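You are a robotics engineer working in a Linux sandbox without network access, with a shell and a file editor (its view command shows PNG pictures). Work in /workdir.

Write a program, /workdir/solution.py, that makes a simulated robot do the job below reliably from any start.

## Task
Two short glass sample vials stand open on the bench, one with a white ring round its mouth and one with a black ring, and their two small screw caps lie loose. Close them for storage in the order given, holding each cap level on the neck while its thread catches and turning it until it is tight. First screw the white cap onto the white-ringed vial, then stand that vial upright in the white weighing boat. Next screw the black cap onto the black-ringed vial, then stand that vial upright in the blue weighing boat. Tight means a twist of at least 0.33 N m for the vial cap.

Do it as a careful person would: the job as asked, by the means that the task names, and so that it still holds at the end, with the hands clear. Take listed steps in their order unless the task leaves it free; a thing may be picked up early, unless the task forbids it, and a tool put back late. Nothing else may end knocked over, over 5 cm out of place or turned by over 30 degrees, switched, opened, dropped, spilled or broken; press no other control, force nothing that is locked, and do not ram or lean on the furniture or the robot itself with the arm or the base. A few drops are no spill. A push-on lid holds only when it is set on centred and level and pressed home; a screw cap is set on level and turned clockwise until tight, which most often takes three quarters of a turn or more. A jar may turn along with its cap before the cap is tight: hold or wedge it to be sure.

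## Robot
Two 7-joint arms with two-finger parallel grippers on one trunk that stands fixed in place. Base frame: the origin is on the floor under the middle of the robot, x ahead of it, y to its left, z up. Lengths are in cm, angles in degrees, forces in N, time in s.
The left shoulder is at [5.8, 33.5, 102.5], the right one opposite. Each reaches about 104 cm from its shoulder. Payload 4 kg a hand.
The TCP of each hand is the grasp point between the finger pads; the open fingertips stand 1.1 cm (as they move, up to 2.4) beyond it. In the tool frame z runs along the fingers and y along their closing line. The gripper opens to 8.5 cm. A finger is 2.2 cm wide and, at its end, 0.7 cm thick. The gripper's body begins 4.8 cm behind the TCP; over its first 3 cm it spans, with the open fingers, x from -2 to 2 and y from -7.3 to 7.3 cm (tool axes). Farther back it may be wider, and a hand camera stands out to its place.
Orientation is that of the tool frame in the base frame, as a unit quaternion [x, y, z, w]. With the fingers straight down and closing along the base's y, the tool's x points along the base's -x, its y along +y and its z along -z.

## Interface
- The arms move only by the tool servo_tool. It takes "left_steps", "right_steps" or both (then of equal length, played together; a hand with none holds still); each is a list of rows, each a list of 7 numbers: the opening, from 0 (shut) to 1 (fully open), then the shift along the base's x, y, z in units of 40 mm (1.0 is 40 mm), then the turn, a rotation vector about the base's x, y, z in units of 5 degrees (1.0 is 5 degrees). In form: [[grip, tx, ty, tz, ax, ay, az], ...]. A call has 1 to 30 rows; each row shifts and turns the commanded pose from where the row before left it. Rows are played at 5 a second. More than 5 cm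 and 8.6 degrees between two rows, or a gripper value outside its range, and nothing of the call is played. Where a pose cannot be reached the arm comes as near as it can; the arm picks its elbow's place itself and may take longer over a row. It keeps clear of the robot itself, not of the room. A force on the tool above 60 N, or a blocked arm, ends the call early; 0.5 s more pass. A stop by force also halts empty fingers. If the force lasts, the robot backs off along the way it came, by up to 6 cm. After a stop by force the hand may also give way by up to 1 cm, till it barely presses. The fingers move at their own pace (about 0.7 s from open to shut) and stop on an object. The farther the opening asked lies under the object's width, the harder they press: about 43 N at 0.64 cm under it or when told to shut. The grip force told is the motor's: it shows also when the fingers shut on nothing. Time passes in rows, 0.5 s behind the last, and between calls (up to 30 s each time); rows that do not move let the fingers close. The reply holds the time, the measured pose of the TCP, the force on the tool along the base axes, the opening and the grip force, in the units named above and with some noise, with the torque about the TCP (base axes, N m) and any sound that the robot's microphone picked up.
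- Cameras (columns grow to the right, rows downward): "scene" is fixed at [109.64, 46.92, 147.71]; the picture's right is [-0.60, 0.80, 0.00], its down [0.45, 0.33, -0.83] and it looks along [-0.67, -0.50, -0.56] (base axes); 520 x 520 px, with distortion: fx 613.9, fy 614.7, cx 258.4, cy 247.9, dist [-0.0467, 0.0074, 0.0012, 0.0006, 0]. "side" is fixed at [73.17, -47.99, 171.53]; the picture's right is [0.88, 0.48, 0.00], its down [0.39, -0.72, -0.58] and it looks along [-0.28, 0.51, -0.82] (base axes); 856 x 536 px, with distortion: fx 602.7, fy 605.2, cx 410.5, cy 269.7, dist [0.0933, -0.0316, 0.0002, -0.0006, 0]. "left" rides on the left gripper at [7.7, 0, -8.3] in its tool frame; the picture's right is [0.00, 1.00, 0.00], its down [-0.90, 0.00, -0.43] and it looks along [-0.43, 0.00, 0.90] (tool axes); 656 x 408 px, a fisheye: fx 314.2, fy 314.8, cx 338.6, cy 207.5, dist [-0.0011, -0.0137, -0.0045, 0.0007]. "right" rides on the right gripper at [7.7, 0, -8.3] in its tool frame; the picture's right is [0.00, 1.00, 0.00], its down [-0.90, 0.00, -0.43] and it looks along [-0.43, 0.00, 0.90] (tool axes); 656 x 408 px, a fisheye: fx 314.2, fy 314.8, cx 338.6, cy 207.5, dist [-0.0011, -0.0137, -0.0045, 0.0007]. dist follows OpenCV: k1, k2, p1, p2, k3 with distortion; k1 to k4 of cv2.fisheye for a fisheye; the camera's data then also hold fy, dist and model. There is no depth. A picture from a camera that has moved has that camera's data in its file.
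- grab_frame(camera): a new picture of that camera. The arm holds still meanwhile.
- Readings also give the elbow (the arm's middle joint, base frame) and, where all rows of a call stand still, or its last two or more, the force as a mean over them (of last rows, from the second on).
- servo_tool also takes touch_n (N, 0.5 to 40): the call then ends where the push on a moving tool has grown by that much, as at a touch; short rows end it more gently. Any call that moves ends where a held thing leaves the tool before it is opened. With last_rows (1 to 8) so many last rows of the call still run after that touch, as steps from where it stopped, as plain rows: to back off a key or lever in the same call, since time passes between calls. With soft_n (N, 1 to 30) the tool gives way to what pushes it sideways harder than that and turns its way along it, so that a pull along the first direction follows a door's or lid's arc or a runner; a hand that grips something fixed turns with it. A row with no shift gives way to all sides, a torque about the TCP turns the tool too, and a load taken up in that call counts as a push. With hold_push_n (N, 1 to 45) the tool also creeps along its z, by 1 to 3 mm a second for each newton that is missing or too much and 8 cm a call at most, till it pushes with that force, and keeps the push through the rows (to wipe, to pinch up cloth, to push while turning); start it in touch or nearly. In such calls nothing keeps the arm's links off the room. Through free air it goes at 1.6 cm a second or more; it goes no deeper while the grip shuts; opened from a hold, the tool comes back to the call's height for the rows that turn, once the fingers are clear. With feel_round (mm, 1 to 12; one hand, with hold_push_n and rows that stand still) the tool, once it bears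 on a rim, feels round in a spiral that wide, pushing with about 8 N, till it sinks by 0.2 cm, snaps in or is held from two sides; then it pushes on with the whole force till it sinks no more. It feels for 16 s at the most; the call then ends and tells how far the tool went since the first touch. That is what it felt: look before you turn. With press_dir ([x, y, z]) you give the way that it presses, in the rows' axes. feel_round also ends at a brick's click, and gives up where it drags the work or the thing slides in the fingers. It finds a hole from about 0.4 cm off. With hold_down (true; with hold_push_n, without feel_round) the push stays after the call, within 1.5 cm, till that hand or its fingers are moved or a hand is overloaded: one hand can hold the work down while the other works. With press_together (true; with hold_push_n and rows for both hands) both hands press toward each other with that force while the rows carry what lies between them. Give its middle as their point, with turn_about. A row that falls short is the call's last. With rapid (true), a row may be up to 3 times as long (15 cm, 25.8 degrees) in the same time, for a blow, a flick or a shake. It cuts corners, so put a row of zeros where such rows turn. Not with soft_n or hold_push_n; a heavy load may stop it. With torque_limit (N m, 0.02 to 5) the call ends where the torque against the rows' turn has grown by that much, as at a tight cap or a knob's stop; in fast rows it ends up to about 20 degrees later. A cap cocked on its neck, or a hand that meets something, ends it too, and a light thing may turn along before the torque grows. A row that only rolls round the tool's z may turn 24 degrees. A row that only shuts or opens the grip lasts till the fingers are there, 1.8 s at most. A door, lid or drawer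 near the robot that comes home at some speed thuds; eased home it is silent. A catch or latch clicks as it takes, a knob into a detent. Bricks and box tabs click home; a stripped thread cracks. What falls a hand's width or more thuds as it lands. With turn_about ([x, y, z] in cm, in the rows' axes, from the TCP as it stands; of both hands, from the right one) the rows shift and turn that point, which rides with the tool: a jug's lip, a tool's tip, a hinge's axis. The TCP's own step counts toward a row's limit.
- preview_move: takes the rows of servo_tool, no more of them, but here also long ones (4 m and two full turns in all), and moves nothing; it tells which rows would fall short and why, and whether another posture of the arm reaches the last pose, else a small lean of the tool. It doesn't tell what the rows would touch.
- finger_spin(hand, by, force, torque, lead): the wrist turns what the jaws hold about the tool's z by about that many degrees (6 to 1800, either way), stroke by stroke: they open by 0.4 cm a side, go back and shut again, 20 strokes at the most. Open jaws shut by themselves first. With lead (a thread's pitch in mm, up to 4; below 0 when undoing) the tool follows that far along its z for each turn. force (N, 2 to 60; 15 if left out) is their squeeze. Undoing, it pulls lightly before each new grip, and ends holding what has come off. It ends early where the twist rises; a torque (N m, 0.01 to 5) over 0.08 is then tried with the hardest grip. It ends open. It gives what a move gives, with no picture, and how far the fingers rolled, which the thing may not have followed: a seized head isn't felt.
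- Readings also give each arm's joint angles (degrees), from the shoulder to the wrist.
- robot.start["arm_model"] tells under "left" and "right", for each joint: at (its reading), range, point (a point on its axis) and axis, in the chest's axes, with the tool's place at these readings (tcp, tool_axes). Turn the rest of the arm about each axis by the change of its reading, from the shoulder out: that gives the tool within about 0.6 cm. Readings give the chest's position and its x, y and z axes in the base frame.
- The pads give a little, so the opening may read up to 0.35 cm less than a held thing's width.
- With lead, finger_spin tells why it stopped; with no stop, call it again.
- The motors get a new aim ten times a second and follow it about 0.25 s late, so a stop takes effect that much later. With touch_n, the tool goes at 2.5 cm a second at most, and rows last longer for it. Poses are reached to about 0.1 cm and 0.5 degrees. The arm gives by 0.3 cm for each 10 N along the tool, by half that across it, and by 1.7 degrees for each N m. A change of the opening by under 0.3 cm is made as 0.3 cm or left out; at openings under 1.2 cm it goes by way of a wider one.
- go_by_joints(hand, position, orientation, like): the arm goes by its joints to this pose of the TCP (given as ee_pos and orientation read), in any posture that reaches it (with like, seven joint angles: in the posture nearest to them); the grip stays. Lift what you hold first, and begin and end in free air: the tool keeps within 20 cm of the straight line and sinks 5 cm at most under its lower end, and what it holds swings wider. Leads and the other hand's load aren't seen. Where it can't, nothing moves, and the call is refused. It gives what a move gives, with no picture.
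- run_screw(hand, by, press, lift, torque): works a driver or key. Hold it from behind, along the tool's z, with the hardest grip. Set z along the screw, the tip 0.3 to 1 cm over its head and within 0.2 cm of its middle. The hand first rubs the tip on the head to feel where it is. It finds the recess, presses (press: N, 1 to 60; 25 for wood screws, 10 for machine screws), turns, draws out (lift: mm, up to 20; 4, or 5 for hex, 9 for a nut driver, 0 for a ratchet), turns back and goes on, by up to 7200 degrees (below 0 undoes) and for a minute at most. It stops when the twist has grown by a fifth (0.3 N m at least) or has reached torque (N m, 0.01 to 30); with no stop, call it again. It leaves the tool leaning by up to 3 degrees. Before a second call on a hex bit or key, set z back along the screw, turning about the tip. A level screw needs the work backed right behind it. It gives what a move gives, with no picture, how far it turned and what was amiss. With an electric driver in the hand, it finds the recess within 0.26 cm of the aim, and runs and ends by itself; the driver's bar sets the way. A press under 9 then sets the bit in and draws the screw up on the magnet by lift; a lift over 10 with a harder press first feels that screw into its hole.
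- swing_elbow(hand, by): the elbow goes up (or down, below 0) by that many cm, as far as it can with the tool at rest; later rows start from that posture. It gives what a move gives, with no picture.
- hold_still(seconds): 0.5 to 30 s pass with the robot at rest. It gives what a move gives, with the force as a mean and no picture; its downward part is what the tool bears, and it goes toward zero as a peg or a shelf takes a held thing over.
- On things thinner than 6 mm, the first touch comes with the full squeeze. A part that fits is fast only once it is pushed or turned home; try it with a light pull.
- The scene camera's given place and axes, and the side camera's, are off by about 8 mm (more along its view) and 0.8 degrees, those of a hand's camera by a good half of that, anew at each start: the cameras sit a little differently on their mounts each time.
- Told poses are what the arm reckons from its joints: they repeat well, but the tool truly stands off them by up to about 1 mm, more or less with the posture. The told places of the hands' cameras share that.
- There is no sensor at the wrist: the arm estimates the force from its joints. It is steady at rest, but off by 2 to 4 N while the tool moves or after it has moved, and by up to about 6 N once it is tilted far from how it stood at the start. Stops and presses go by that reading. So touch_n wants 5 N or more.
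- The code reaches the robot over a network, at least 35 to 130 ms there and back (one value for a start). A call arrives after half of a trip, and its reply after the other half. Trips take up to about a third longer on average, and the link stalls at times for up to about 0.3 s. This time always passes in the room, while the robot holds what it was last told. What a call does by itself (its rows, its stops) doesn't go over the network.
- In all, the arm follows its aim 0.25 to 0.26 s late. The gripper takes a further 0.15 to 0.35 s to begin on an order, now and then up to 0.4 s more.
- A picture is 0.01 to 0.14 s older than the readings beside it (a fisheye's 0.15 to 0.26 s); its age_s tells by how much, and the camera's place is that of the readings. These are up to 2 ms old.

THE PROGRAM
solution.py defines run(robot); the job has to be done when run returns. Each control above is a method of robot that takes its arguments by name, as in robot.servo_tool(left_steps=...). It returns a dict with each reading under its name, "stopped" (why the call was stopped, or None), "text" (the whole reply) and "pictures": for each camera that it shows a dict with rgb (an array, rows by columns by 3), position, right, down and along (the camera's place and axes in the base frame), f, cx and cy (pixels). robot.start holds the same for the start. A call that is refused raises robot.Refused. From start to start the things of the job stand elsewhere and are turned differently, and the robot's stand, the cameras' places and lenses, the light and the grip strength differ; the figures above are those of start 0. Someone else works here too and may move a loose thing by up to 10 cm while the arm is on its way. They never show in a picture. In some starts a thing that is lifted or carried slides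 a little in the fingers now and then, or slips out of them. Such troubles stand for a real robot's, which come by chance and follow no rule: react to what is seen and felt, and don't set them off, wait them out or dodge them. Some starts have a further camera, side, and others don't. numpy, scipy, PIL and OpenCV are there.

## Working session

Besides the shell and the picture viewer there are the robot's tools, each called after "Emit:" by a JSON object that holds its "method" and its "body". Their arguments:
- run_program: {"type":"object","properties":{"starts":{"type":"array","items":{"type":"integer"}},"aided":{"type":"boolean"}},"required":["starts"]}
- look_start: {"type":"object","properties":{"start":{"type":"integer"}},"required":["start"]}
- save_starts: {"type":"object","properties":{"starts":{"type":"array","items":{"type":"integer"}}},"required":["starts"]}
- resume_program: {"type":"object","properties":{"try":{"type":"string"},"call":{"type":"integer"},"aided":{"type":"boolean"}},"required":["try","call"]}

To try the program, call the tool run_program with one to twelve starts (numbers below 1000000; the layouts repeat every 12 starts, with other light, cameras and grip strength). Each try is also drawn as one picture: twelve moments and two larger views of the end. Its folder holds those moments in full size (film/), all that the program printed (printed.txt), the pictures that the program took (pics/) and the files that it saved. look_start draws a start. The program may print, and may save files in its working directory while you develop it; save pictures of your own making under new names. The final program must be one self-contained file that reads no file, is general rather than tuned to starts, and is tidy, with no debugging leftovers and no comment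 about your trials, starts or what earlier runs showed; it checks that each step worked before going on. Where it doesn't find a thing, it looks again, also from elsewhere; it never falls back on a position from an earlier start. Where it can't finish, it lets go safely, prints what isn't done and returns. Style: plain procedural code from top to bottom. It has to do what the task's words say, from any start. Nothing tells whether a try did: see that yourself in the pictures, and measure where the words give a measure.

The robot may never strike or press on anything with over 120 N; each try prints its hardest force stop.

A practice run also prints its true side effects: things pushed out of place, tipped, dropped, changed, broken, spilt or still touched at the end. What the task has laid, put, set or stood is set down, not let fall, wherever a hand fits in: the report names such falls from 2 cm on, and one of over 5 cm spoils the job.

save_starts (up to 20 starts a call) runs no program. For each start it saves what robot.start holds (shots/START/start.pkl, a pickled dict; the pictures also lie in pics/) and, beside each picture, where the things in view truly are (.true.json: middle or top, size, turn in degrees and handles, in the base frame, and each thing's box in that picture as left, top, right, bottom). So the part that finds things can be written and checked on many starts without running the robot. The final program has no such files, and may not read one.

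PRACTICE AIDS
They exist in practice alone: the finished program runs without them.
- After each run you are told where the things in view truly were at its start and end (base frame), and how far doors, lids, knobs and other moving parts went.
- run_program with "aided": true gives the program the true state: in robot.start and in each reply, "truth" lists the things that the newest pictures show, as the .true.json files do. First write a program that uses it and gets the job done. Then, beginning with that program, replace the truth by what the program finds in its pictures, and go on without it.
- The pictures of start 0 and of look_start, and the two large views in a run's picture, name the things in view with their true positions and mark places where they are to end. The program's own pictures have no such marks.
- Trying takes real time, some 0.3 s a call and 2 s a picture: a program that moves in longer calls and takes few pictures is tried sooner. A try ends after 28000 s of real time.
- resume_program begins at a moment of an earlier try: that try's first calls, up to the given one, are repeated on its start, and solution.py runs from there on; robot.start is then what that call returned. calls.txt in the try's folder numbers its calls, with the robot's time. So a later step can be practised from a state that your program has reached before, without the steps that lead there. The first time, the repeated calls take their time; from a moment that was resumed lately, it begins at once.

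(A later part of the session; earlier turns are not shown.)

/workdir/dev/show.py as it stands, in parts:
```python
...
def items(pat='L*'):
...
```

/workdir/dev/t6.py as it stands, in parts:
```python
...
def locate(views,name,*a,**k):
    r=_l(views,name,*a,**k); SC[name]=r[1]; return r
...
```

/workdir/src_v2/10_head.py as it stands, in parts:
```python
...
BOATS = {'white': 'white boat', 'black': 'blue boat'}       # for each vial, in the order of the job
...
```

```bash
cd /workdir && wc -l src/*.py && grep -E "locate\(white (closed|stored)" runs/017_start60/trace.txt | cut -c1-260
```

```text
   51 src/10_head.py
   23 src/20_hand.py
  149 src/30_vision.py
   55 src/35_find.py
  220 src/40_motion.py
  144 src/50_plan.py
  204 src/60_job.py
  846 total
 242.4   locate(white closed,(70.000,0),(17,46)) = ([63.52, 26.49],0.493) [0.4s]
 242.4   locate(white stored,[76.66, 10.74],1.000) = ([75.79, 11.7],0.049) [0.0s]
 249.6   locate(white closed,[63.52, 26.49],11.000) = ([63.43, 26.43],0.509) [0.0s]
 250.8   locate(white closed,[63.43, 26.43],11.000) = ([63.4, 26.43],0.468) [0.0s]
 294.1   locate(white closed,(70.000,0),(17,46)) = ([77.08, 10.8],0.174) [0.4s]
 294.1   locate(white stored,[76.66, 10.68],1.000) = ([76.81, 10.71],0.374) [0.0s]
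 496.6   locate(white closed,(70.000,0),(17,46)) = ([76.75, 10.56],0.170) [0.4s]
 496.6   locate(white stored,[76.84, 10.68],1.000) = ([76.87, 10.77],0.264) [0.0s]
 549.6   locate(white closed,(70.000,0),(17,46)) = ([60.34, 2.43],0.377) [0.4s]
 549.6   locate(white stored,[76.66, 10.74],1.000) = ([76.78, 10.65],0.292) [0.0s]
 557.1   locate(white closed,[60.34, 2.43],11.000) = ([57.07, 3.3],0.277) [0.0s]
 583.2   locate(white closed,(70.000,0),(17,46)) = ([60.28, 2.58],0.274) [0.4s]
 583.2   locate(white stored,[76.72, 10.68],1.000) = ([76.87, 10.68],0.343) [0.0s]
```

```bash
cd /workdir && cat src/10_head.py src/20_hand.py src/30_vision.py
```

```text
"""Screw the caps onto two sample vials and stand each vial in its weighing boat.

The hand cameras find the things by their outlines. For each vial one hand holds the glass from the
side while the other sets the cap on from above and turns it tight; then the vial is carried to its
boat. The bench is surveyed after every step, and what is seen decides the next one.
Lengths are in cm and angles in degrees, in the base frame unless the tool frame is named.
"""
import itertools
import math
from types import SimpleNamespace

import cv2
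import numpy as np
from scipy.ndimage import map_coordinates, maximum_filter1d
from scipy.optimize import minimize
from scipy.spatial.transform import Rotation

# The robot.
SIDES = {'left': 1, 'right': -1}
OTHER = {'left': 'right', 'right': 'left'}
SHOULDERS = {'left': np.array([6.0, 33.0, 102.5]), 'right': np.array([6.0, -33.0, 102.5])}
HAND_LENGTH = 31.0                  # from the wrist's middle to the TCP
ARM_REACH = (33.0, 70.5)            # from the shoulder to the wrist's middle
FULL_OPENING = 8.54
PAD_HALF_WIDTH = 1.1
CAMERA_PLACE = np.array([7.7, 0.0, -8.3])
CAMERA_AXES = np.array([[0.0, 1.0, 0.0], [-0.9026, 0.0, -0.4305], [-0.4305, 0.0, 0.9026]])

# The things; heights are counted from a thing's foot.
BOATS = {'white': 'white boat', 'black': 'blue boat'}       # for each vial, in the order of the job
VIAL_RADIUS, VIAL_HEIGHT = 1.35, 6.0
RING_RADII, RING_HEIGHTS = (0.93, 1.21), (4.6, 4.75)
CAP_RADIUS, CAP_HEIGHT = 1.2, 1.2
CLOSED_HEIGHT = 6.3
BOAT_HALF_WIDTH, BOAT_HEIGHT, BOAT_FLOOR = 3.45, 2.0, 0.4
LEAST_SCORES = {'vial': 0.18, 'closed': 0.18, 'cap': 0.27, 'boat': 0.25}

# The work.
USUAL_BENCH_HEIGHT = 88.0           # a first guess; the true height is measured
TRAVEL_HEIGHT = 17.0                # of the TCP over the bench
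CLEARANCE = 2.2                     # of a carried thing over others; it may slide down in the fingers
HOLDING_TILT = 70
SEATED_HEIGHT = 5.4                 # of the cap's rim when it rests on the thread's start
HOVER = 4.5                         # the cap waits this far over its seat, so that the camera sees the whole ring
THREAD_PITCH = 0.4
STROKE, TURN_STEP = 60, 6
MOST_STEPS, MOST_SETBACKS = 25, 4   # steps in all, setbacks in a row

UP = np.array([0.0, 0.0, 1.0])


# ---------------------------------------------------------------- the hand's shape

def tip_length(width):
    """How far the fingertips stand beyond the TCP at this opening."""
    return math.sqrt(5.75 ** 2 - (3.7 - (FULL_OPENING - width) / 2) ** 2) - 3.25


def hand_parts(width):
    """The hand as box-shaped clouds of points in the tool frame; the six finger parts come first."""
    half, tip = width / 2, tip_length(width)
    fingers = [(-1.1, 1.1, half, half + 1.4, tip - 3.75, tip),
               (-2.0, 2.0, half, half + 3.2, tip - 5.8, tip - 3.75),
               (-2.0, 2.0, 0.0, max(6.2, half + 3.2), -9.5, tip - 5.8)]
    boxes = fingers + [(x0, x1, -y1, -y0, z0, z1) for x0, x1, y0, y1, z0, z1 in fingers]
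    boxes += [(-3.75, 3.75, -4.3, 4.3, -15.0, -7.8), (-4.7, 4.7, -4.7, 4.7, -34.0, -15.0),
              (3.5, 10.0, -2.5, 2.5, -12.0, -7.0), (4.0, 8.5, -4.6, 4.6, -20.0, -15.0)]
    parts = []
    for box in boxes:
        ticks = [np.linspace(low, high, 2 + int((high - low) / 2.1)) for low, high in zip(box[::2], box[1::2])]
        parts.append(np.array(list(itertools.product(*ticks))))
    return parts


# ---------------------------------------------------------------- seeing

def to_pixels(picture, points):
    """Pixel positions, through the fisheye, of points given in the camera's axes."""
    off_axis = np.hypot(points[..., 0], points[..., 1]) + 1e-9
    angle = np.arctan2(off_axis, points[..., 2])
    scale = angle * np.polyval([*picture['dist'][::-1], 1.0], angle ** 2) / off_axis
    return np.stack([picture['cx'] + picture['f'] * scale * points[..., 0],
                     picture['cy'] + picture['fy'] * scale * points[..., 1]], axis=-1)


def log_colours(picture):
    return np.log(picture['rgb'].astype(np.float32) + 12)


def fit_mount(pictures):
    """The camera's true place and axes in the tool frame, from the edges of the fully open pads."""
    grey = cv2.GaussianBlur(np.mean([log_colours(p).mean(axis=2) for p in pictures], axis=0), (0, 0), 1.0)
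    slopes = np.gradient(grey)[::-1]
    edges = []
    for y in (-FULL_OPENING / 2, FULL_OPENING / 2):
        edges += [((side * PAD_HALF_WIDTH, y, z), (0, 0, 1), (side, 0, 0))
                  for side in (-1, 1) for z in np.linspace(-2.3, 0.7, 10)]
        edges += [((x, y, tip_length(FULL_OPENING)), (1, 0, 0), (0, 0, 1)) for x in np.linspace(-0.7, 0.7, 10)]
    points, along, outward = np.array(edges).transpose(1, 0, 2)

    def pixels(tool_points, axes=CAMERA_AXES):
        return to_pixels(pictures[0], (tool_points - CAMERA_PLACE) @ axes.T)

    normals = (pixels(points + 0.01 * along) - pixels(points))[:, ::-1] * [1, -1]
    normals *= np.sum((pixels(points + 0.01 * outward) - pixels(points)) * normals, axis=1, keepdims=True)
    normals /= np.linalg.norm(normals, axis=1, keepdims=True)

    def agreement(uv):
        rise = sum(map_coordinates(slopes[k], [uv[..., 1], uv[..., 0]], order=1) * normals[:, k] for k in (0, 1))
        return np.mean(np.sign(rise) * np.sqrt(np.abs(rise) + 1e-3), axis=-1)

    def turned(x):
        return Rotation.from_rotvec(x[3:], degrees=True).apply(CAMERA_AXES)

    def cost(x):
        return 0.0025 * np.sum(x[3:] ** 2) - agreement(pixels(points - x[:3], turned(x)))

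    shifts = np.array(list(itertools.product(np.arange(-1.8, 1.81, 0.1), repeat=3)))
    guess = np.r_[shifts[np.argmax(agreement(pixels(points - shifts[:, None])))], 0, 0, 0]
    simplex = guess + np.vstack([np.zeros(6), np.diag([0.04] * 3 + [0.3] * 3)])
    best = minimize(cost, guess, method='Nelder-Mead', options={'initial_simplex': simplex, 'xatol': 1e-3}).x
    return CAMERA_PLACE + best[:3], turned(best)


def make_view(job, picture, reading, hand):
    """A picture with its camera's corrected pose, and with the hands and the lens's rim blanked out."""
    tool = np.array([picture['right'], picture['down'], picture['along']]).T @ CAMERA_AXES
    origin = np.array(reading[hand + '_ee_pos']) + tool @ job.mount[hand][0]
    axes = job.mount[hand][1] @ tool.T
    rows, columns = np.indices(picture['rgb'].shape[:2])
    hidden = (np.hypot(columns - picture['cx'], rows - picture['cy']) > 0.98 * picture['f']).astype(np.uint8)
    for name in SIDES:
        parts = hand_parts(reading[name + '_width'])
        for part in parts[:6] if name == hand else parts:
            points = Rotation.from_quat(reading[name + '_orientation']).apply(part) + reading[name + '_ee_pos']
            if name != hand:
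                points = points[points[:, 2] > job.bench + VIAL_HEIGHT]
            points = (points - origin) @ axes.T
            if np.sum(points[:, 2] > 1) > 2:
                outline = cv2.convexHull(to_pixels(picture, points[points[:, 2] > 1]).astype(np.int32))
                cv2.fillConvexPoly(hidden, outline, 1)
    colours = cv2.GaussianBlur(log_colours(picture), (0, 0), 0.6)
    colours[cv2.dilate(hidden, np.ones((5, 5), np.uint8)) > 0] = np.nan
    red, green, blue = cv2.split(colours)
    grey = (red + green + blue) / 3
    channels = {'white': grey + 1.3 * (red - blue), 'black': -grey, 'blue': blue - red, 'white stored': grey}
    return SimpleNamespace(picture=picture, origin=origin, axes=axes, channels=channels)


def flatten(view, colour, grid, level):
    """How strongly the view shows that colour at a grid of places on a level plane."""
    points = np.dstack([grid, np.full(grid.shape[:2], level)])
    uv = to_pixels(view.picture, (points - view.origin) @ view.axes.T).astype(np.float32)
    return cv2.remap(view.channels[colour], uv, None, cv2.INTER_LINEAR, borderValue=np.nan)


def make_grid(centre, half_size, step):
    xs, ys = (c + step * np.arange(-round(h / step), round(h / step) + 1)
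              for c, h in zip(centre, np.broadcast_to(half_size, 2)))
    return np.dstack(np.meshgrid(xs, ys)).astype(np.float32)


def circle(radius, sign, near, far):
    """Edge points of a round outline: offset, the way the colour grows, height if near and if far."""
    ways = [np.float32([math.cos(a), math.sin(a)]) for a in np.arange(16) * math.pi / 8]
    return [(radius * way, -sign * way, near, far) for way in ways]


def square(yaw):
    ways = [np.float32([math.cos(a), math.sin(a)]) for a in math.radians(yaw) + np.arange(4) * math.pi / 2]
    return [(BOAT_HALF_WIDTH * way + along * beside, -way, BOAT_HEIGHT, BOAT_HEIGHT)
            for way, beside in zip(ways, ways[1:] + ways[:1]) for along in (-2.1, -0.7, 0.7, 2.1)]


def outlines(name):
    """The outlines that a thing may show, as lists of edge points."""
    colour, kind = name.split()
    if kind == 'boat':
        return [square(yaw) for yaw in range(0, 90, 10)]
    if kind == 'vial':
        (inner, outer), (low, high) = RING_RADII, RING_HEIGHTS
        return [circle(outer, 1, low, high) + circle(inner, -1, high, low)]
    top, bottom = (CAP_HEIGHT, 0.0) if kind == 'cap' else (CLOSED_HEIGHT, RING_HEIGHTS[0])
    if colour == 'white':
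        return [circle(CAP_RADIUS, 1, top, top)]
    return [circle(CAP_RADIUS, 1, bottom, top) + circle(CAP_RADIUS - 0.05, -1, top, None)]


def match(view, name, grid, foot):
    """For each place of the grid: how well the view shows that thing there, and how much of it it sees.

    An edge counts by how well it lies along the outline, and only a little by its contrast.
    """
    step = float(grid[0, 1, 0] - grid[0, 0, 0])
    shapes = outlines(name)
    level = shapes[0][0][3]
    channel = name if name in view.channels else name.split()[0]
    margin = round((5.0 if 'boat' in name else 3.0) / step)
    wide = make_grid(grid.mean(axis=(0, 1)), (np.array(grid.shape[1::-1]) // 2 + margin) * step, step)
    image = cv2.GaussianBlur(flatten(view, channel, wide, foot + level), (5, 5), 0.8)
    drop = view.origin[2] - foot - level
    pixel = max(drop / view.picture['f'], step)
    slope = np.dstack(np.gradient(image, step / pixel)[::-1]).astype(np.float32)
    slope /= (np.sum(slope ** 2, axis=2, keepdims=True) + 1e-4) ** 0.45
    parallax = ((grid - view.origin[:2]) / drop).astype(np.float32)
    cells = (grid - wide[0, 0]) / step
    scores, shares = [], []
    for edges in shapes:
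        total, seen, count = 0.0, 0.0, 0.0
        for offset, way, near, far in edges:
            is_far = parallax @ offset > 0
            wanted = ~is_far if far is None else 1.0
            rise = np.where(is_far, np.float32((far or near) - level), np.float32(near - level))
            where = cells + (offset + rise[..., None] * parallax) / step
            edge = cv2.remap(slope, where, None, cv2.INTER_LINEAR, borderValue=(np.nan,) * 2)
            across, along = edge @ way, edge[..., 0] * way[1] - edge[..., 1] * way[0]
            total = total + np.nan_to_num(across * np.maximum(across, -0.4 * across) - 0.6 * along ** 2) * wanted
            seen, count = seen + np.isfinite(across) * wanted, count + wanted
        scores.append(total / np.maximum(seen, 0.6 * count))
        shares.append(seen / count)
    return np.max(scores, axis=0), np.mean(shares, axis=0)
```

```bash
cd /workdir && cat src/35_find.py src/40_motion.py
```

```text
def locate(views, name, centre, half_size, foot, taken=(), last=None):
    """The place within a window where the views together best show a thing, and how well they do.

    Places taken by other things are passed over; the place where it was last seen is favoured.
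    """
    coarse = 0.3 if 'boat' in name else 0.15
    for step, half in ((coarse, half_size), (coarse / 5, 2 * coarse)):
        grid = make_grid(centre, half, step)
        total, weights = 0.0, 0.0
        for view in views:
            score, share = match(view, name, grid, foot)
            slant = np.linalg.norm(grid - view.origin[:2], axis=2) / (view.origin[2] - foot)
            weight = share * np.exp(-slant ** 2) if len(views) > 1 else 6.0
            total, weights = total + weight * score, weights + weight
        score = total / (weights + 0.3)
        for place in taken:
            score[np.linalg.norm(grid - place, axis=2) < 2.0] *= 0.3
        favour = 0.12 * (np.linalg.norm(grid - last, axis=2) < 1.2) if last is not None and step == coarse else 0.0
        best = np.unravel_index(np.argmax(score + favour), score.shape)
        centre = grid[best].astype(float)
    return centre, float(score[best])


def least_score(name):
    return LEAST_SCORES[name.split()[1]]


def bench_height(views, places, guess):
    """The height of the bench at which the single views agree on where these things are."""
    shifts, slants = [], []
    for name, place in places.items():
        level = guess + outlines(name)[0][0][3]
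        seen = [(view, *locate([view], name, place, 4.0, guess)) for view in views
                if np.linalg.norm(view.origin[:2] - place) < 1.1 * (view.origin[2] - level)]
        seen = [(found, (found - view.origin[:2]) / (view.origin[2] - level))
                for view, found, score in seen if score > least_score(name)]
        if len(seen) > 1:
            shift, slant = (np.array(seen) - np.mean(seen, axis=0)).transpose(1, 0, 2)
            shifts += list(shift.ravel())
            slants += list(slant.ravel())
    return guess + np.dot(shifts, slants) / (np.dot(slants, slants) + 1e-3)


def front_edge(views, bench):
    """The x of the bench's front edge, where its colour gives way to the floor's."""
    grid = make_grid((60.0, 0.0), (18.0, 45.0), 0.2)
    change = 0.0
    for colour, weight in (('blue', 1.0), ('black', 0.3)):
        strips = np.vstack([flatten(view, colour, grid, bench)[np.abs(grid[:, 0, 1] - view.origin[1]) < 25]
                            for view in views])
        steps = np.ma.masked_invalid(strips[:, 4:] - strips[:, :-4])
        change = change + weight * np.abs(np.ma.median(steps, axis=0).filled(0)) * (steps.count(axis=0) > 200)
    return float(grid[0, 2 + np.argmax(np.convolve(change, np.ones(3), 'same')), 0])


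# ---------------------------------------------------------------- moving

class Setback(Exception):
    """A step did not work; the hands are cleared and the bench is surveyed again."""


def veer(job):
    """After a setback things are looked at and come at from one side or the other: 0, 1 or -1."""
    return (0, 1, -1)[job.setbacks % 3]


def lean(azimuth, tilt):
    """The tool pointing down and tilted toward an azimuth, its camera on that side, its closing line level."""
    return Rotation.from_euler('xyz', [180, -tilt, azimuth], degrees=True)


def clockwise(rotation, angle):
    return Rotation.from_euler('z', -angle, degrees=True) * rotation


def heading(hand, place):
    way = np.asarray(place)[:2] - SHOULDERS[hand][:2]
    return math.degrees(math.atan2(way[1], way[0]))


def wrist_bend(hand, position, rotation, spare=0.0):
    """How far the tool points below the forearm's line with the elbow up; NaN if out of reach."""
    along = rotation.apply(UP)
    wrist = position - HAND_LENGTH * along - SHOULDERS[hand]
    span, out = np.linalg.norm(wrist), np.linalg.norm(wrist[:2])
    if not ARM_REACH[0] + spare < span < ARM_REACH[1] - spare:
        return math.nan
    forearm = math.atan2(wrist[2], out) - math.acos((31.4 ** 2 + span ** 2 - 42.1 ** 2) / (2 * 31.4 * span))
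    return math.degrees(forearm - math.atan2(along[2], along[:2] @ wrist[:2] / out))


def pose(job, hand):
    return np.array(job.reading[hand + '_ee_pos']), Rotation.from_quat(job.reading[hand + '_orientation'])


def play(job, paths, step=2.5, rest=1, **options):
    """Lead hands through lists of poses, in rows of at most a step, then rest for some rows. True if stopped."""
    rows = {}
    for hand, path in paths.items():
        rows[hand] = []
        for (start, was), (goal, turned) in zip([job.aim[hand]] + path, path):
            shift, turn = goal - start, (turned * was.inv()).as_rotvec(degrees=True)
            count = max(1, math.ceil(np.linalg.norm(shift) / step), math.ceil(np.linalg.norm(turn) / 7))
            rows[hand] += [[*(shift / count / 4).tolist(), *(turn / count / 5).tolist()]] * count
    length = max(map(len, rows.values())) + rest
    rows = {hand: [[job.opening[hand] / FULL_OPENING, *motion] for motion in (motions + [[0] * 6] * length)[:length]]
            for hand, motions in rows.items()}
    for first in range(0, length, 30):
        job.reading = job.robot.servo_tool(**{hand + '_steps': rows[hand][first:first + 30] for hand in rows},
                                           **options)
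        if job.reading['stopped']:
            break
    for hand, path in paths.items():
        if job.reading['stopped']:
            job.aim[hand] = pose(job, hand)
        elif path:
            job.aim[hand] = path[-1]
        name = job.held[hand]
        if name and (job.reading[hand + '_width'] < 1.5 or 'left the tool' in str(job.reading['stopped'])):
            job.held[hand] = None
            raise Setback(f'the {name} slipped out of the fingers')
    return bool(job.reading['stopped'])


def move(job, hand, path, **options):
    """Lead a hand through a list of poses and check that it got to the last."""
    if play(job, {hand: path}, **options):
        raise Setback(f'the {hand} hand was stopped: {job.reading["stopped"]}')
    if np.linalg.norm(pose(job, hand)[0] - path[-1][0]) > 1.0:
        job.aim[hand] = pose(job, hand)
        raise Setback(f'the {hand} hand cannot reach its place')


def touch(job, hand, goal, step=0.15):
    """Move slowly toward a position until something is felt. Tells whether it was."""
    start, rotation = job.aim[hand]
    felt = play(job, {hand: [(goal, rotation)]}, step=step, touch_n=6)
    if felt:
        way = goal - start
        job.aim[hand] = (start + way * (way @ (pose(job, hand)[0] - start)) / (way @ way), rotation)
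    return felt


def set_fingers(job, hand, opening):
    job.opening[hand] = opening
    play(job, {hand: []}, rest=3)
    return job.reading[hand + '_width']


def let_go(job, hand):
    job.held[hand] = None
    if job.opening[hand] == 0:
        set_fingers(job, hand, max(job.reading[hand + '_width'], 2 * CAP_RADIUS) + 1.1)


def travel(job, hand, position, azimuth, tilt):
    """Take an empty hand through free air to a pose, into the posture with the elbow up."""
    rotation = lean(azimuth, tilt)
    way = heading(hand, position - HAND_LENGTH * rotation.apply(UP))
    bend = np.nan_to_num(wrist_bend(hand, position, rotation))
    like = [-SIDES[hand] * way, 35, 0, 85, 0, bend, -SIDES[hand] * (azimuth - way)]
    try:
        job.reading = job.robot.go_by_joints(hand=hand, position=position.tolist(),
                                             orientation=rotation.as_quat().tolist(), like=[float(q) for q in like])
        job.aim[hand] = (position, rotation)
    except job.robot.Refused:
        move(job, hand, [(position, rotation)])
    if np.linalg.norm(pose(job, hand)[0] - position) > 1.0:
        job.aim[hand] = pose(job, hand)
        raise Setback(f'the {hand} hand did not get through')


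def withdraw(job, hand):
    """Draw an open hand back along its fingers and up, and take it to its own side."""
    position, rotation = job.aim[hand]
    if position[2] < job.bench + TRAVEL_HEIGHT - 2:
        back = position - 7 * rotation.apply(UP)
        move(job, hand, [(back, rotation), (raised(job, hand, back, rotation), rotation)])
    park = np.array([50.0, 42.0 * SIDES[hand], job.bench + 24])
    if np.linalg.norm(position - park) > 3:
        travel(job, hand, park, 0, 20)


def raised(job, hand, position, rotation):
    """The position at travelling height over a given one, drawn in as far as the arm's reach demands."""
    position = np.array([*position[:2], max(position[2], job.bench + TRAVEL_HEIGHT)])
    inward = (SHOULDERS[hand] - position) * [1, 1, 0] / 70
    while np.linalg.norm(position - HAND_LENGTH * rotation.apply(UP) - SHOULDERS[hand]) > ARM_REACH[1]:
        position = position + inward
    return position


# ---------------------------------------------------------------- looking about

def grab(job, hand):
    return job.robot.grab_frame(camera=hand)['pictures'][hand], job.reading, hand


def survey_views(job, x):
    """Sweep both hands along the bench, calibrate their cameras and return what these saw."""
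    shots = []
    for ys in ((40, -8), (24, -24), (8, -40)):
        goals = {hand: np.array([x, y + 4 * veer(job), job.bench + 19]) for hand, y in zip(SIDES, ys)}
        job.opening = dict.fromkeys(SIDES, FULL_OPENING)
        for hand in () if shots else SIDES:
            travel(job, hand, goals[hand], 0, 30)
        play(job, {hand: [(goals[hand], lean(0, 30))] for hand in SIDES}, step=3.5, rest=2)
        shots += [grab(job, hand) for hand in SIDES]
    for hand in SIDES:
        job.pad_pictures[hand] += [picture for picture, _, camera in shots if camera == hand]
        job.mount[hand] = fit_mount(job.pad_pictures[hand])
        withdraw(job, hand)
    return [make_view(job, *shot) for shot in shots]


def find_things(job, views):
    """The places of those boats, vials and loose caps that the views show, and the names of the others."""
    names = [*BOATS.values(), *(vial_name(job, colour) for colour in BOATS)]
    names += [colour + ' cap' for colour in BOATS if colour not in job.closed]
    found = {}
    for name in names:
        taken = [place for other, place in found.items() if 'boat' not in other]
        place, score = locate(views, name, (job.edge + 17, 0), (17, 46), job.bench, taken, job.places.get(name))
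        colour, kind = name.split()
        if kind == 'closed' and BOATS[colour] in found:
            inside, faint = locate(views, colour + ' stored', found[BOATS[colour]], 1.0, job.bench + BOAT_FLOOR)
            if faint + 0.05 > score:
                place, score = inside, faint
        if score > least_score(name):
            found[name] = place
    return found, [name for name in names if name not in found]


def measure_bench(job, views):
    """Find the bench's height and front edge: roughly by the boats, then finely by all the things."""
    for _ in range(2):
        boats = {boat: locate(views, boat, (72, 0), (26, 48), job.bench)[0] for boat in BOATS.values()}
        job.bench = bench_height(views, boats, job.bench)
    job.edge = front_edge(views, job.bench)
    job.bench = bench_height(views, find_things(job, views)[0], job.bench)


def survey(job):
    """Refresh the places of all things, looking from a second line if need be. Returns what was not seen."""
    views = []
    for x in (62.0, 71.0):
        views += survey_views(job, x)
        if job.edge is None:
            measure_bench(job, views)
        found, missing = find_things(job, views)
        if not missing:
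            break
    job.places = {**{name: job.places[name] for name in missing if name in job.places}, **found}
    return missing


def vial_name(job, colour):
    return colour + (' closed' if colour in job.closed else ' vial')


def look(job, hand, name, window=11.0):
    """Refresh a thing's place with a hand's camera and return it. It must be near where it was thought to be."""
    views = [make_view(job, *grab(job, hand))]
    expected = job.places[name]
    taken = [place for other, place in job.places.items() if other != name and 'boat' not in other + name]
    place, score = locate(views, name, expected, window, job.bench, taken, expected)
    if score < least_score(name):
        raise Setback(f'the {name} is not where it was seen')
    if np.linalg.norm(place - expected) > 1.5:
        job.places['moved ' + name.split()[1]] = place      # both places are kept clear of until the next survey
        raise Setback(f'the {name} has been moved')
    job.places[name] = place
    return place
```

```bash
cd /workdir && cat src/50_plan.py src/60_job.py
```

```text
# ---------------------------------------------------------------- planning

def bulk(name):
    """A thing's radius and height."""
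    return {'vial': (VIAL_RADIUS, VIAL_HEIGHT), 'closed': (VIAL_RADIUS, CLOSED_HEIGHT),
            'cap': (CAP_RADIUS, CAP_HEIGHT), 'boat': (4.5, BOAT_HEIGHT)}[name.split()[1]]


def opening_for(name):
    return 3.8 if 'cap' in name else 4.8


def obstacles(job, *ignored):
    """The other things as upright cylinders: x, y, radius and the height of the top."""
    found = [(*place, bulk(name)[0], job.bench + bulk(name)[1])
             for name, place in job.places.items() if name not in ignored]
    return np.array(found).reshape(-1, 4)


def room(points, cylinders):
    """The least distance, counted up to 3 cm, from these points to these cylinders."""
    aside = np.linalg.norm(points[:, None, :2] - cylinders[:, :2], axis=2) - cylinders[:, 2]
    return np.min(np.maximum(aside, (points[:, None, 2] - cylinders[:, 3]) * 2), initial=3.0)


def grip_position(job, name, place, rotation):
    """Where the TCP is when the fingers hold a thing that stands at this place."""
    along = rotation.apply(UP)
    slant = np.linalg.norm(along[:2])
    tip = np.array([*place, job.bench])
    if 'cap' in name:
        tip += 1.3 * along * [1, 1, 0] + (0.2 + PAD_HALF_WIDTH * slant) * UP
    else:
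        tip += 1.3 * along + (2.3 if slant > 0.9 else 3.8) * UP
    return tip - tip_length(2 * bulk(name)[0]) * along


def best_azimuth(job, hand, name, place, tilt, ignored=(), spare=0.0):
    """The cheapest way to come at a thing with this tilt, as (cost, azimuth); the cost is infinite for none."""
    cylinders = obstacles(job, name, *ignored)
    points = np.vstack(hand_parts(opening_for(name)))
    best = (math.inf, None)
    widest = 90 if tilt < 25 else 45 if tilt < 60 else 30
    wanted = 30 * veer(job)
    for cost, swing in sorted((abs(swing - wanted) / 60, swing) for swing in range(-widest, widest + 1, 15)):
        if cost >= best[0]:
            break
        azimuth = heading(hand, place) + swing
        rotation = lean(azimuth, tilt)
        stops = [grip_position(job, name, place, rotation) - back * rotation.apply(UP) for back in (0, 3, 6)]
        bends = np.array([wrist_bend(hand, stop, rotation, spare) for stop in stops[::2]])
        if np.all(bends * (1 if tilt < 60 else -1) > 10 + spare):
            free = room(np.vstack([rotation.apply(points) + stop for stop in stops]), cylinders)
            if free > 0.3 + spare / 2:
                best = min(best, (cost + max(0.0, 1.5 - free) * 2, azimuth))
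    return best


def best_carry(job, name, goal, ignored=()):
    """The cheapest way to take a thing to a goal in one grip, as (cost, (hand, tilt, first and last azimuth))."""
    best = (math.inf, None)
    for hand, tilt in itertools.product(SIDES, range(0, 55, 5)):
        if tilt / 20 < best[0]:
            (cost, first), (more, last) = (best_azimuth(job, hand, name, place, tilt, ignored)
                                           for place in (job.places[name], goal))
            if tilt / 20 + cost + more < best[0]:
                best = (tilt / 20 + cost + more, (hand, tilt, first, last))
    return best


def free_spots(job, name, near):
    """Bare places on the bench for a thing, those nearest to a given place first."""
    spots = make_grid((job.edge + 13, 0), (10, 40), 2.0).reshape(-1, 2).astype(float)
    cylinders = obstacles(job, name)
    gaps = np.linalg.norm(spots[:, None] - cylinders[:, :2], axis=2) - cylinders[:, 2]
    spots = spots[np.all(gaps > 4.0, axis=1)]
    return spots[np.argsort(np.linalg.norm(spots - near, axis=1) + 2 * np.maximum(0, job.edge + 7 - spots[:, 0]))]


def capping_at(job, colour, capper, place, spare):
    """How the other hand can hold a vial at this place for this one to close it, as (cost, azimuth)."""
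    above = grip_position(job, colour + ' cap', place, lean(0, 0)) + (SEATED_HEIGHT + HOVER) * UP
    neck = np.array([[*place, job.bench + SEATED_HEIGHT]])
    others = obstacles(job, colour + ' vial', colour + ' cap')
    if math.isnan(wrist_bend(capper, above, lean(0, 0), spare - 0.7)) or room(neck, others) < 3:
        return math.inf, None
    return best_azimuth(job, OTHER[capper], colour + ' vial', place, HOLDING_TILT, [colour + ' cap'], spare)


def plan_capping(job, colour):
    """Choose the hand that turns the cap, the place for it and the holding hand's azimuth."""
    vial, cap = job.places[colour + ' vial'], job.places[colour + ' cap']
    plans = []
    for capper in SIDES:
        staging = 0.0 if best_azimuth(job, capper, colour + ' cap', cap, 0)[0] < math.inf else 1.5
        spots = [(vial, 0.0)] + [(spot, 1.0) for spot in free_spots(job, colour + ' vial', vial)]
        found = 0
        for spot, moved in spots:
            cost, azimuth = capping_at(job, colour, capper, spot, moved)
            if azimuth is not None:
                cost += staging + 6 * moved + 0.1 * np.linalg.norm(spot - vial) + 0.04 * np.linalg.norm(spot - cap)
                plans.append((cost + 0.3 * moved * max(0.0, job.edge + 7 - spot[0]), capper, spot, azimuth))
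                found += 1
            if found == 8:
                break
    if not plans:
        raise Setback(f'there is no place where both hands reach the {colour} vial')
    return min(plans, key=lambda plan: plan[0])[1:]


def route(job, hand, place, last_rotation):
    """Poses that carry the held thing low over the bench to above a place, round or over what is in the way."""
    name, (start, rotation) = job.held[hand], job.aim[hand]
    goal = grip_position(job, name, place, last_rotation)
    start = np.array([*start[:2], goal[2]])
    radius, cylinders = bulk(name)[0], obstacles(job, name)
    foot = np.array([(*offset, job.bench) for offset, *_ in circle(radius, 1, 0, 0)])
    load = rotation.inv().apply(foot - grip_position(job, name, (0, 0), rotation))
    points = np.vstack([*hand_parts(2 * radius), load])
    turn = (last_rotation * rotation.inv()).as_rotvec()
    way = goal - start
    across = np.cross(UP, way) / (np.linalg.norm(way) + 1e-6)
    best = (math.inf, None)
    for detour, part in [(0, 0.5), *itertools.product((4, -4, 8, -8, 12, -12), (0.25, 0.5, 0.75))]:
        corners = np.array([start, start + part * way + detour * across, goal])
        lengths = np.r_[0, np.cumsum(np.linalg.norm(np.diff(corners, axis=0), axis=1))] + [0, 1e-3, 2e-3]
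        shares = np.linspace(0, 1, 2 + int(lengths[-1] / 1.5))
        path = [(np.array([np.interp(share * lengths[-1], lengths, axis) for axis in corners.T]),
                 Rotation.from_rotvec(share * turn) * rotation) for share in shares]
        lifts = []
        for position, turned in path:
            placed = turned.apply(points) + position
            over = np.linalg.norm(placed[:, None, :2] - cylinders[:, :2], axis=2) < cylinders[:, 2] + 1.0
            lifts.append(np.max((cylinders[:, 3] + CLEARANCE - placed[:, None, 2]) * over, initial=0.8))
        lifts = maximum_filter1d(lifts, 3)
        path = [(position + lift * UP, turned) for (position, turned), lift in zip(path, lifts)]
        cost = lengths[-1] * np.mean(1 + lifts ** 2 / 2)
        cost += 1000 * sum(not wrist_bend(hand, *stop) > 5 for stop in path)
        cost += 1000 * (corners[1, 0] < min(start[0], goal[0], job.edge + 4) - 0.1)
        if cost < best[0]:
            best = (cost, path)
    return best[1]


# ---------------------------------------------------------------- handling

def grasp(job, hand, name, azimuth, tilt):
    """Come at a standing thing, looking twice on the way, and shut the fingers on it."""
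    rotation = lean(azimuth, tilt)
    along = rotation.apply(UP)
    job.opening[hand] = opening_for(name)
    for back in (8.0, 6.5):
        stop = grip_position(job, name, job.places[name], rotation) - back * along
        if back == 8.0:
            travel(job, hand, raised(job, hand, stop, rotation), azimuth, tilt)
        move(job, hand, [(stop, rotation)])
        look(job, hand, name)
    goal = grip_position(job, name, job.places[name], rotation)
    move(job, hand, [(goal - 3 * along, rotation)], rest=0)
    if touch(job, hand, goal + 0.9 * UP if 'cap' in name else goal, step=0.5):
        raise Setback(f'the fingers met something on their way to the {name}')
    if 'cap' in name:
        if not touch(job, hand, goal - 2 * UP):
            raise Setback('the bench was not felt beside the cap')
        job.bench += pose(job, hand)[0][2] + 0.3 - goal[2]
        move(job, hand, [(grip_position(job, name, job.places[name], rotation), rotation)])
        move(job, hand, [(grip_position(job, name, look(job, hand, name), rotation), rotation)])
    width = set_fingers(job, hand, 0.0)
    if not -0.4 < width - 2 * bulk(name)[0] < 0.25:
        set_fingers(job, hand, opening_for(name))
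        raise Setback(f'the fingers did not get the {name}')


def pick_up(job, hand, name, azimuth, tilt):
    grasp(job, hand, name, azimuth, tilt)
    job.held[hand] = name


def set_down(job, hand, place, rotation):
    """Take the held thing to a place, lower it until it is felt to stand, and let go."""
    name = job.held[hand]
    goal = grip_position(job, name, place, rotation)
    move(job, hand, route(job, hand, place, rotation))
    if not touch(job, hand, goal + 0.8 * UP, step=0.5):
        touch(job, hand, goal - 2 * UP)
    job.places[name] = place
    let_go(job, hand)


def carry(job, name, goal, boat=None):
    """Take a thing to a goal, or part of the way if no hand reaches both places with one tilt."""
    _, way = best_carry(job, name, goal)
    if way is None:
        for goal in free_spots(job, name, (job.places[name] + goal) / 2)[:40]:
            _, way = best_carry(job, name, goal)
            boat = None
            if way:
                break
        else:
            raise Setback(f'no hand can get at the {name}')
    hand, tilt, first, last = way
    rotation = lean(last, tilt)
    pick_up(job, hand, name, first, tilt)
    ahead = np.array([math.cos(math.radians(last)), math.sin(math.radians(last))])
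    for short in (tilt / 5 + 1.5, tilt / 5) if boat else ():    # from there the fingers do not hide the boat
        move(job, hand, route(job, hand, goal - short * ahead, rotation))
        goal = look(job, hand, boat)
    set_down(job, hand, goal, rotation)


def seat_cap(job, hand, colour, rotation):
    """Set the held cap level onto the neck and let it settle there. Returns the position that grips it."""
    cap, vial = colour + ' cap', colour + ' vial'
    height = grip_position(job, cap, job.places[vial], rotation)[2] + SEATED_HEIGHT
    for _ in range(2):
        move(job, hand, [(np.array([*job.places[vial], height + HOVER]), rotation)])
        place = look(job, hand, vial, window=0.8)
        move(job, hand, [(np.array([*place, height + 1.3]), rotation)])
        touch(job, hand, np.array([*place, height - 1.0]))
        play(job, {hand: []}, rest=5, hold_push_n=8, feel_round=4)
        position = pose(job, hand)[0]
        seated = -0.7 < position[2] - height < 0.3      # the cap may have slid up in the fingers
        if seated:
            let_go(job, hand)
        play(job, {hand: [(job.aim[hand][0] + 1.5 * UP, rotation)]}, step=0.8, rest=2)
        job.aim[hand] = pose(job, hand)         # a felt push leaves the commanded pose unknown
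        if seated:
            return np.array([*position[:2], height])
    raise Setback(f'the {cap} does not sit on the neck')


def tighten(job, hand, start, rotation):
    """Turn the seated cap clockwise in small steps, stroke by stroke. Tells whether it ran down and got tight."""
    torques = []
    for turned in range(0, 540, STROKE):
        position = start - THREAD_PITCH * min(turned, 270) / 360 * UP
        let_go(job, hand)
        move(job, hand, [(position, rotation)])
        if abs(set_fingers(job, hand, 0.0) - 2 * CAP_RADIUS) > 0.2:
            return False
        for swung in range(TURN_STEP, STROKE + 1, TURN_STEP):
            pressed = position - (0.05 + THREAD_PITCH * swung / 360) * UP
            move(job, hand, [(pressed, clockwise(rotation, swung))], rest=2)
            torques.append(job.reading[hand + '_ft_torque'][2])
            twists = np.array(torques) - np.median(torques[:2 * STROKE // TURN_STEP])
            if twists[-1] > 0.7 or np.sum(twists > 0.4) > 5 or np.sum(twists > 0.33) > 15:
                return turned + swung > 150
    return False


def take_cap_off(job, hand, cap, rotation):
    """Lift off a cap that did not go on properly; if it resists a light pull, turn it back first."""
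    for strokes in (0, 360 // STROKE):
        for _ in range(strokes):
            position = job.aim[hand][0]
            let_go(job, hand)
            move(job, hand, [(position, clockwise(rotation, STROKE))])
            set_fingers(job, hand, 0.0)
            move(job, hand, [(position + THREAD_PITCH * STROKE / 360 * UP, rotation)])
        if not touch(job, hand, job.aim[hand][0] + 2 * UP):
            job.held[hand] = cap
            return


def close_vial(job, colour):
    """Do the next step toward closing a vial: bring it or its cap within reach, or screw the cap on."""
    vial, cap = colour + ' vial', colour + ' cap'
    capper, place, azimuth = plan_capping(job, colour)
    if np.any(place != job.places[vial]):
        return carry(job, vial, place)
    _, cap_azimuth = best_azimuth(job, capper, cap, job.places[cap], 0)
    if cap_azimuth is None:
        for spot in free_spots(job, cap, job.places[cap]):
            if best_azimuth(job, capper, cap, spot, 0, spare=1.0)[0] < 1:
                return carry(job, cap, spot)
        raise Setback(f'there is no place to pick the {cap} up from')
    holder, rotation = OTHER[capper], lean(azimuth + STROKE / 2, 0)
    pick_up(job, capper, cap, cap_azimuth, 0)
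    hover = grip_position(job, cap, place, rotation) + (SEATED_HEIGHT + HOVER) * UP
    move(job, capper, route(job, capper, place, rotation) + [(hover, rotation)])
    look(job, capper, vial)
    grasp(job, holder, vial, azimuth, HOLDING_TILT)
    if not tighten(job, capper, seat_cap(job, capper, colour, rotation), rotation):
        if job.reading[capper + '_width'] > 2 * CAP_RADIUS - 0.2:
            take_cap_off(job, capper, cap, rotation)
        raise Setback(f'the {cap} did not run down the thread')
    job.closed.add(colour)
    job.places[colour + ' closed'] = job.places.pop(vial)
    del job.places[cap]


def clear_hands(job):
    """Let go of what stands, set down what is still carried, and take the hands out of the way."""
    for hand in sorted(SIDES, key=lambda hand: (bool(job.held[hand]), job.aim[hand][1].apply(UP)[2])):
        name = job.held[hand]
        if name:
            rotation = job.aim[hand][1]
            spots = free_spots(job, name, job.places[name])
            reached = [wrist_bend(hand, grip_position(job, name, spot, rotation) + 6 * UP, rotation) > 10
                       for spot in spots]
            set_down(job, hand, spots[np.argmax(reached)], rotation)
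        let_go(job, hand)
        withdraw(job, hand)


def is_stored(job, colour, missing):
    """Whether the closed vial was seen standing upright in its boat."""
    vial, boat = colour + ' closed', BOATS[colour]
    return (colour in job.closed and vial not in missing and boat in job.places
            and np.linalg.norm(job.places[vial] - job.places[boat]) < 1.5)


def next_step(job, colour, missing):
    """Do the next thing that this vial needs."""
    boat = BOATS[colour]
    for name in (vial_name(job, colour), boat if colour in job.closed else colour + ' cap'):
        if name in missing:
            raise Setback(f'the {name} cannot be found')
    if colour in job.closed:
        carry(job, colour + ' closed', job.places[boat], boat)
    else:
        close_vial(job, colour)


def run(robot):
    job = SimpleNamespace(robot=robot, reading=robot.start, opening=dict.fromkeys(SIDES, FULL_OPENING),
                          held=dict.fromkeys(SIDES), pad_pictures={hand: [] for hand in SIDES}, mount={},
                          bench=USUAL_BENCH_HEIGHT, edge=None, places={}, closed=set(), setbacks=0)
    job.aim = {hand: pose(job, hand) for hand in SIDES}
    left = list(BOATS)
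    for step in range(MOST_STEPS + 3):
        try:
            clear_hands(job)
            if step >= MOST_STEPS or job.setbacks >= MOST_SETBACKS:
                break
            missing = survey(job)
            left = [colour for colour in BOATS if not is_stored(job, colour, missing)]
            if not left:
                print('Both vials are closed tight and stand in their boats.')
                break
            next_step(job, left[0], missing)
            job.setbacks = 0
        except Setback as setback:
            print(f'Setback: {setback}.')
            job.setbacks += 1
    for colour in left:
        closing = '' if colour in job.closed else 'is not closed and '
        print(f'Not done: the {colour}-ringed vial {closing}does not stand in the {BOATS[colour]}.')
```

```bash
cd /workdir && python - <<'E'
import re
p='src/40_motion.py'
s=open(p).read()
old='''        taken = [place for other, place in found.items() if 'boat' not in other]
        place, score = locate(views, name, (job.edge + 17, 0), (17, 46), job.bench, taken, job.places.get(name))
        colour, kind = name.split()
'''
new='''        colour, kind = name.split()
        taken = [place for other, place in found.items() if other != BOATS.get(colour)]
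        place, score = locate(views, name, (job.edge + 17, 0), (17, 46), job.bench, taken, job.places.get(name))
'''
assert old in s
open(p,'w').write(s.replace(old,new))
E
./build.sh; cat dev/t6.py; cat dev/mkset.py | head -60; cat build.sh
```

```text
897 solution.py
# the real find_things on all logged surveys: errors, scores
import sys,pickle,glob,time; sys.path.insert(0,'/workdir/dev')
from data import LAY,NAMES
exec(''.join(open(f).read() for f in sorted(glob.glob('/workdir/src/*.py'))))
_l=locate; SC={}
def locate(views,name,*a,**k):
    r=_l(views,name,*a,**k); SC[name]=r[1]; return r
ST={}
for f in sorted(sum([glob.glob(f'/workdir/set/S{p}*.pkl') for p in sys.argv[1:]],[])):
    D=pickle.load(open(f,'rb')); s=int(f.split('_')[1][:-4]); lay=LAY[s%12]
    job=SimpleNamespace(bench=86.,edge=lay[4][0]-13.7,places={},closed=set(),mount=D['mount'])
    for k,sv in enumerate(D['surveys']):
        T=[o for e in sv['shots'] for o in e['truth'] if o['centre'][0]<88 and abs(o['centre'][1])<44]
        n=len({tuple(np.round(o['centre'][:2])) for o in T if o['name']=='vial cap' and o['centre'][2]>91})
        job.closed|=set(['white','black'][:n])
        V=[]
        for part in (sv['shots'][:6],sv['shots'][6:]):
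            if not part: break
            V+=[make_view(job,e['pic'],e['reading'],e['hand']) for e in part]; SC.clear(); F,m=find_things(job,V)
            if not m: break
        job.places.update(F)
        if m: print(s,k,'missing',m,len(V))
        for name,p in F.items():
            tn={'vial':'vial','closed':'vial','cap':'vial cap','boat':'weighing boat'}[name.split()[1]]
            d,z=min((np.linalg.norm(o['centre'][:2]-p),o['centre'][2]) for o in T if o['name']==tn)
            key=name.replace('closed','stored') if z>89.2 and 'closed' in name else name
            ST.setdefault(key,[]).append((d,SC[key],f'{s}/{k}'))
for k,v in sorted(ST.items()):
    print('%-13s n%d err %.2f'%(k,len(v),np.median([x[0] for x in v])),' '.join('%.2f(%s)'%(x[0],x[2]) for x in sorted(v)[-2:]),'score %.2f'%np.median([x[1] for x in v]),' '.join('%.2f(%s)'%(x[1],x[2]) for x in sorted(v,key=lambda x:x[1])[:4]))
# labelled looks and surveys from run logs -> /workdir/set/RUN_START.pkl
import sys,pickle,glob,re,os,numpy as np
sys.path.insert(0,'/workdir/dev')
from data import LAY,NAMES
exec(''.join(open(f'/workdir/src/{f}').read() for f in('10_head.py','20_hand.py','30_vision.py')))
os.makedirs('/workdir/set',exist_ok=True)
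for run in sys.argv[1:]:
  for d in sorted(glob.glob(f'/workdir/runs/{int(run):03d}_start*')):
    s=int(d.split('start')[1]); L=pickle.load(open(d+'/log.pkl','rb'))
    T=open(d+'/trace.txt').read().split('\n'); looks=[]; surveys=[]; cur=None; ctx=''
    for i,l in enumerate(T):
        m=re.search(r'> (\w+)\((.*)\)',l)
        if m and m[1]=='survey': surveys.append(dict(shots=[],found={})); cur='survey'
        if m and m[1] in('grasp','seat_cap','carry','set_down'): ctx=m[1]
        if m and m[1]=='look': cur=m[2].split(',')[1]
        m=re.search(r'#(\d+) pic (\w+)',l)
        if m:
            n,k,r,last=L[int(m[1])-1]
            e=dict(id=f'{int(run)}:{s}:{m[1]}',hand=m[2],pic=r['pictures'][m[2]],reading=last,truth=[{q:o[q] for q in('name','centre','tilt','yaw','size')} for o in r.get('truth',[]) if 'tilt' in o])
            if cur=='survey': surveys[-1]['shots'].append(e)
            else:
                e['name']=cur; e['ctx']=ctx
                mm=re.search(r'locate\([\w ]+,(\[[^\]]*\])',T[i+1]); 
                if mm: e['expected']=np.array(eval(mm[1])); looks.append(e)
    mount={h:fit_mount([e['pic'] for v in surveys[:2] for e in v['shots'] if e['hand']==h]) for h in SIDES}
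    pickle.dump(dict(looks=looks,mount=mount),open(f'/workdir/set/L{int(run)}_{s}.pkl','wb'))
    pickle.dump(dict(surveys=surveys,mount=mount),open(f'/workdir/set/S{int(run)}_{s}.pkl','wb'))
    print(s,len(looks),len(surveys),end='; ')
#!/bin/bash
cd /workdir
if [ "$1" = final ]; then cat src/*.py > solution.py; else cat src/*.py dev/tail.py > solution.py; fi
python3 -m py_compile solution.py && wc -l solution.py
```

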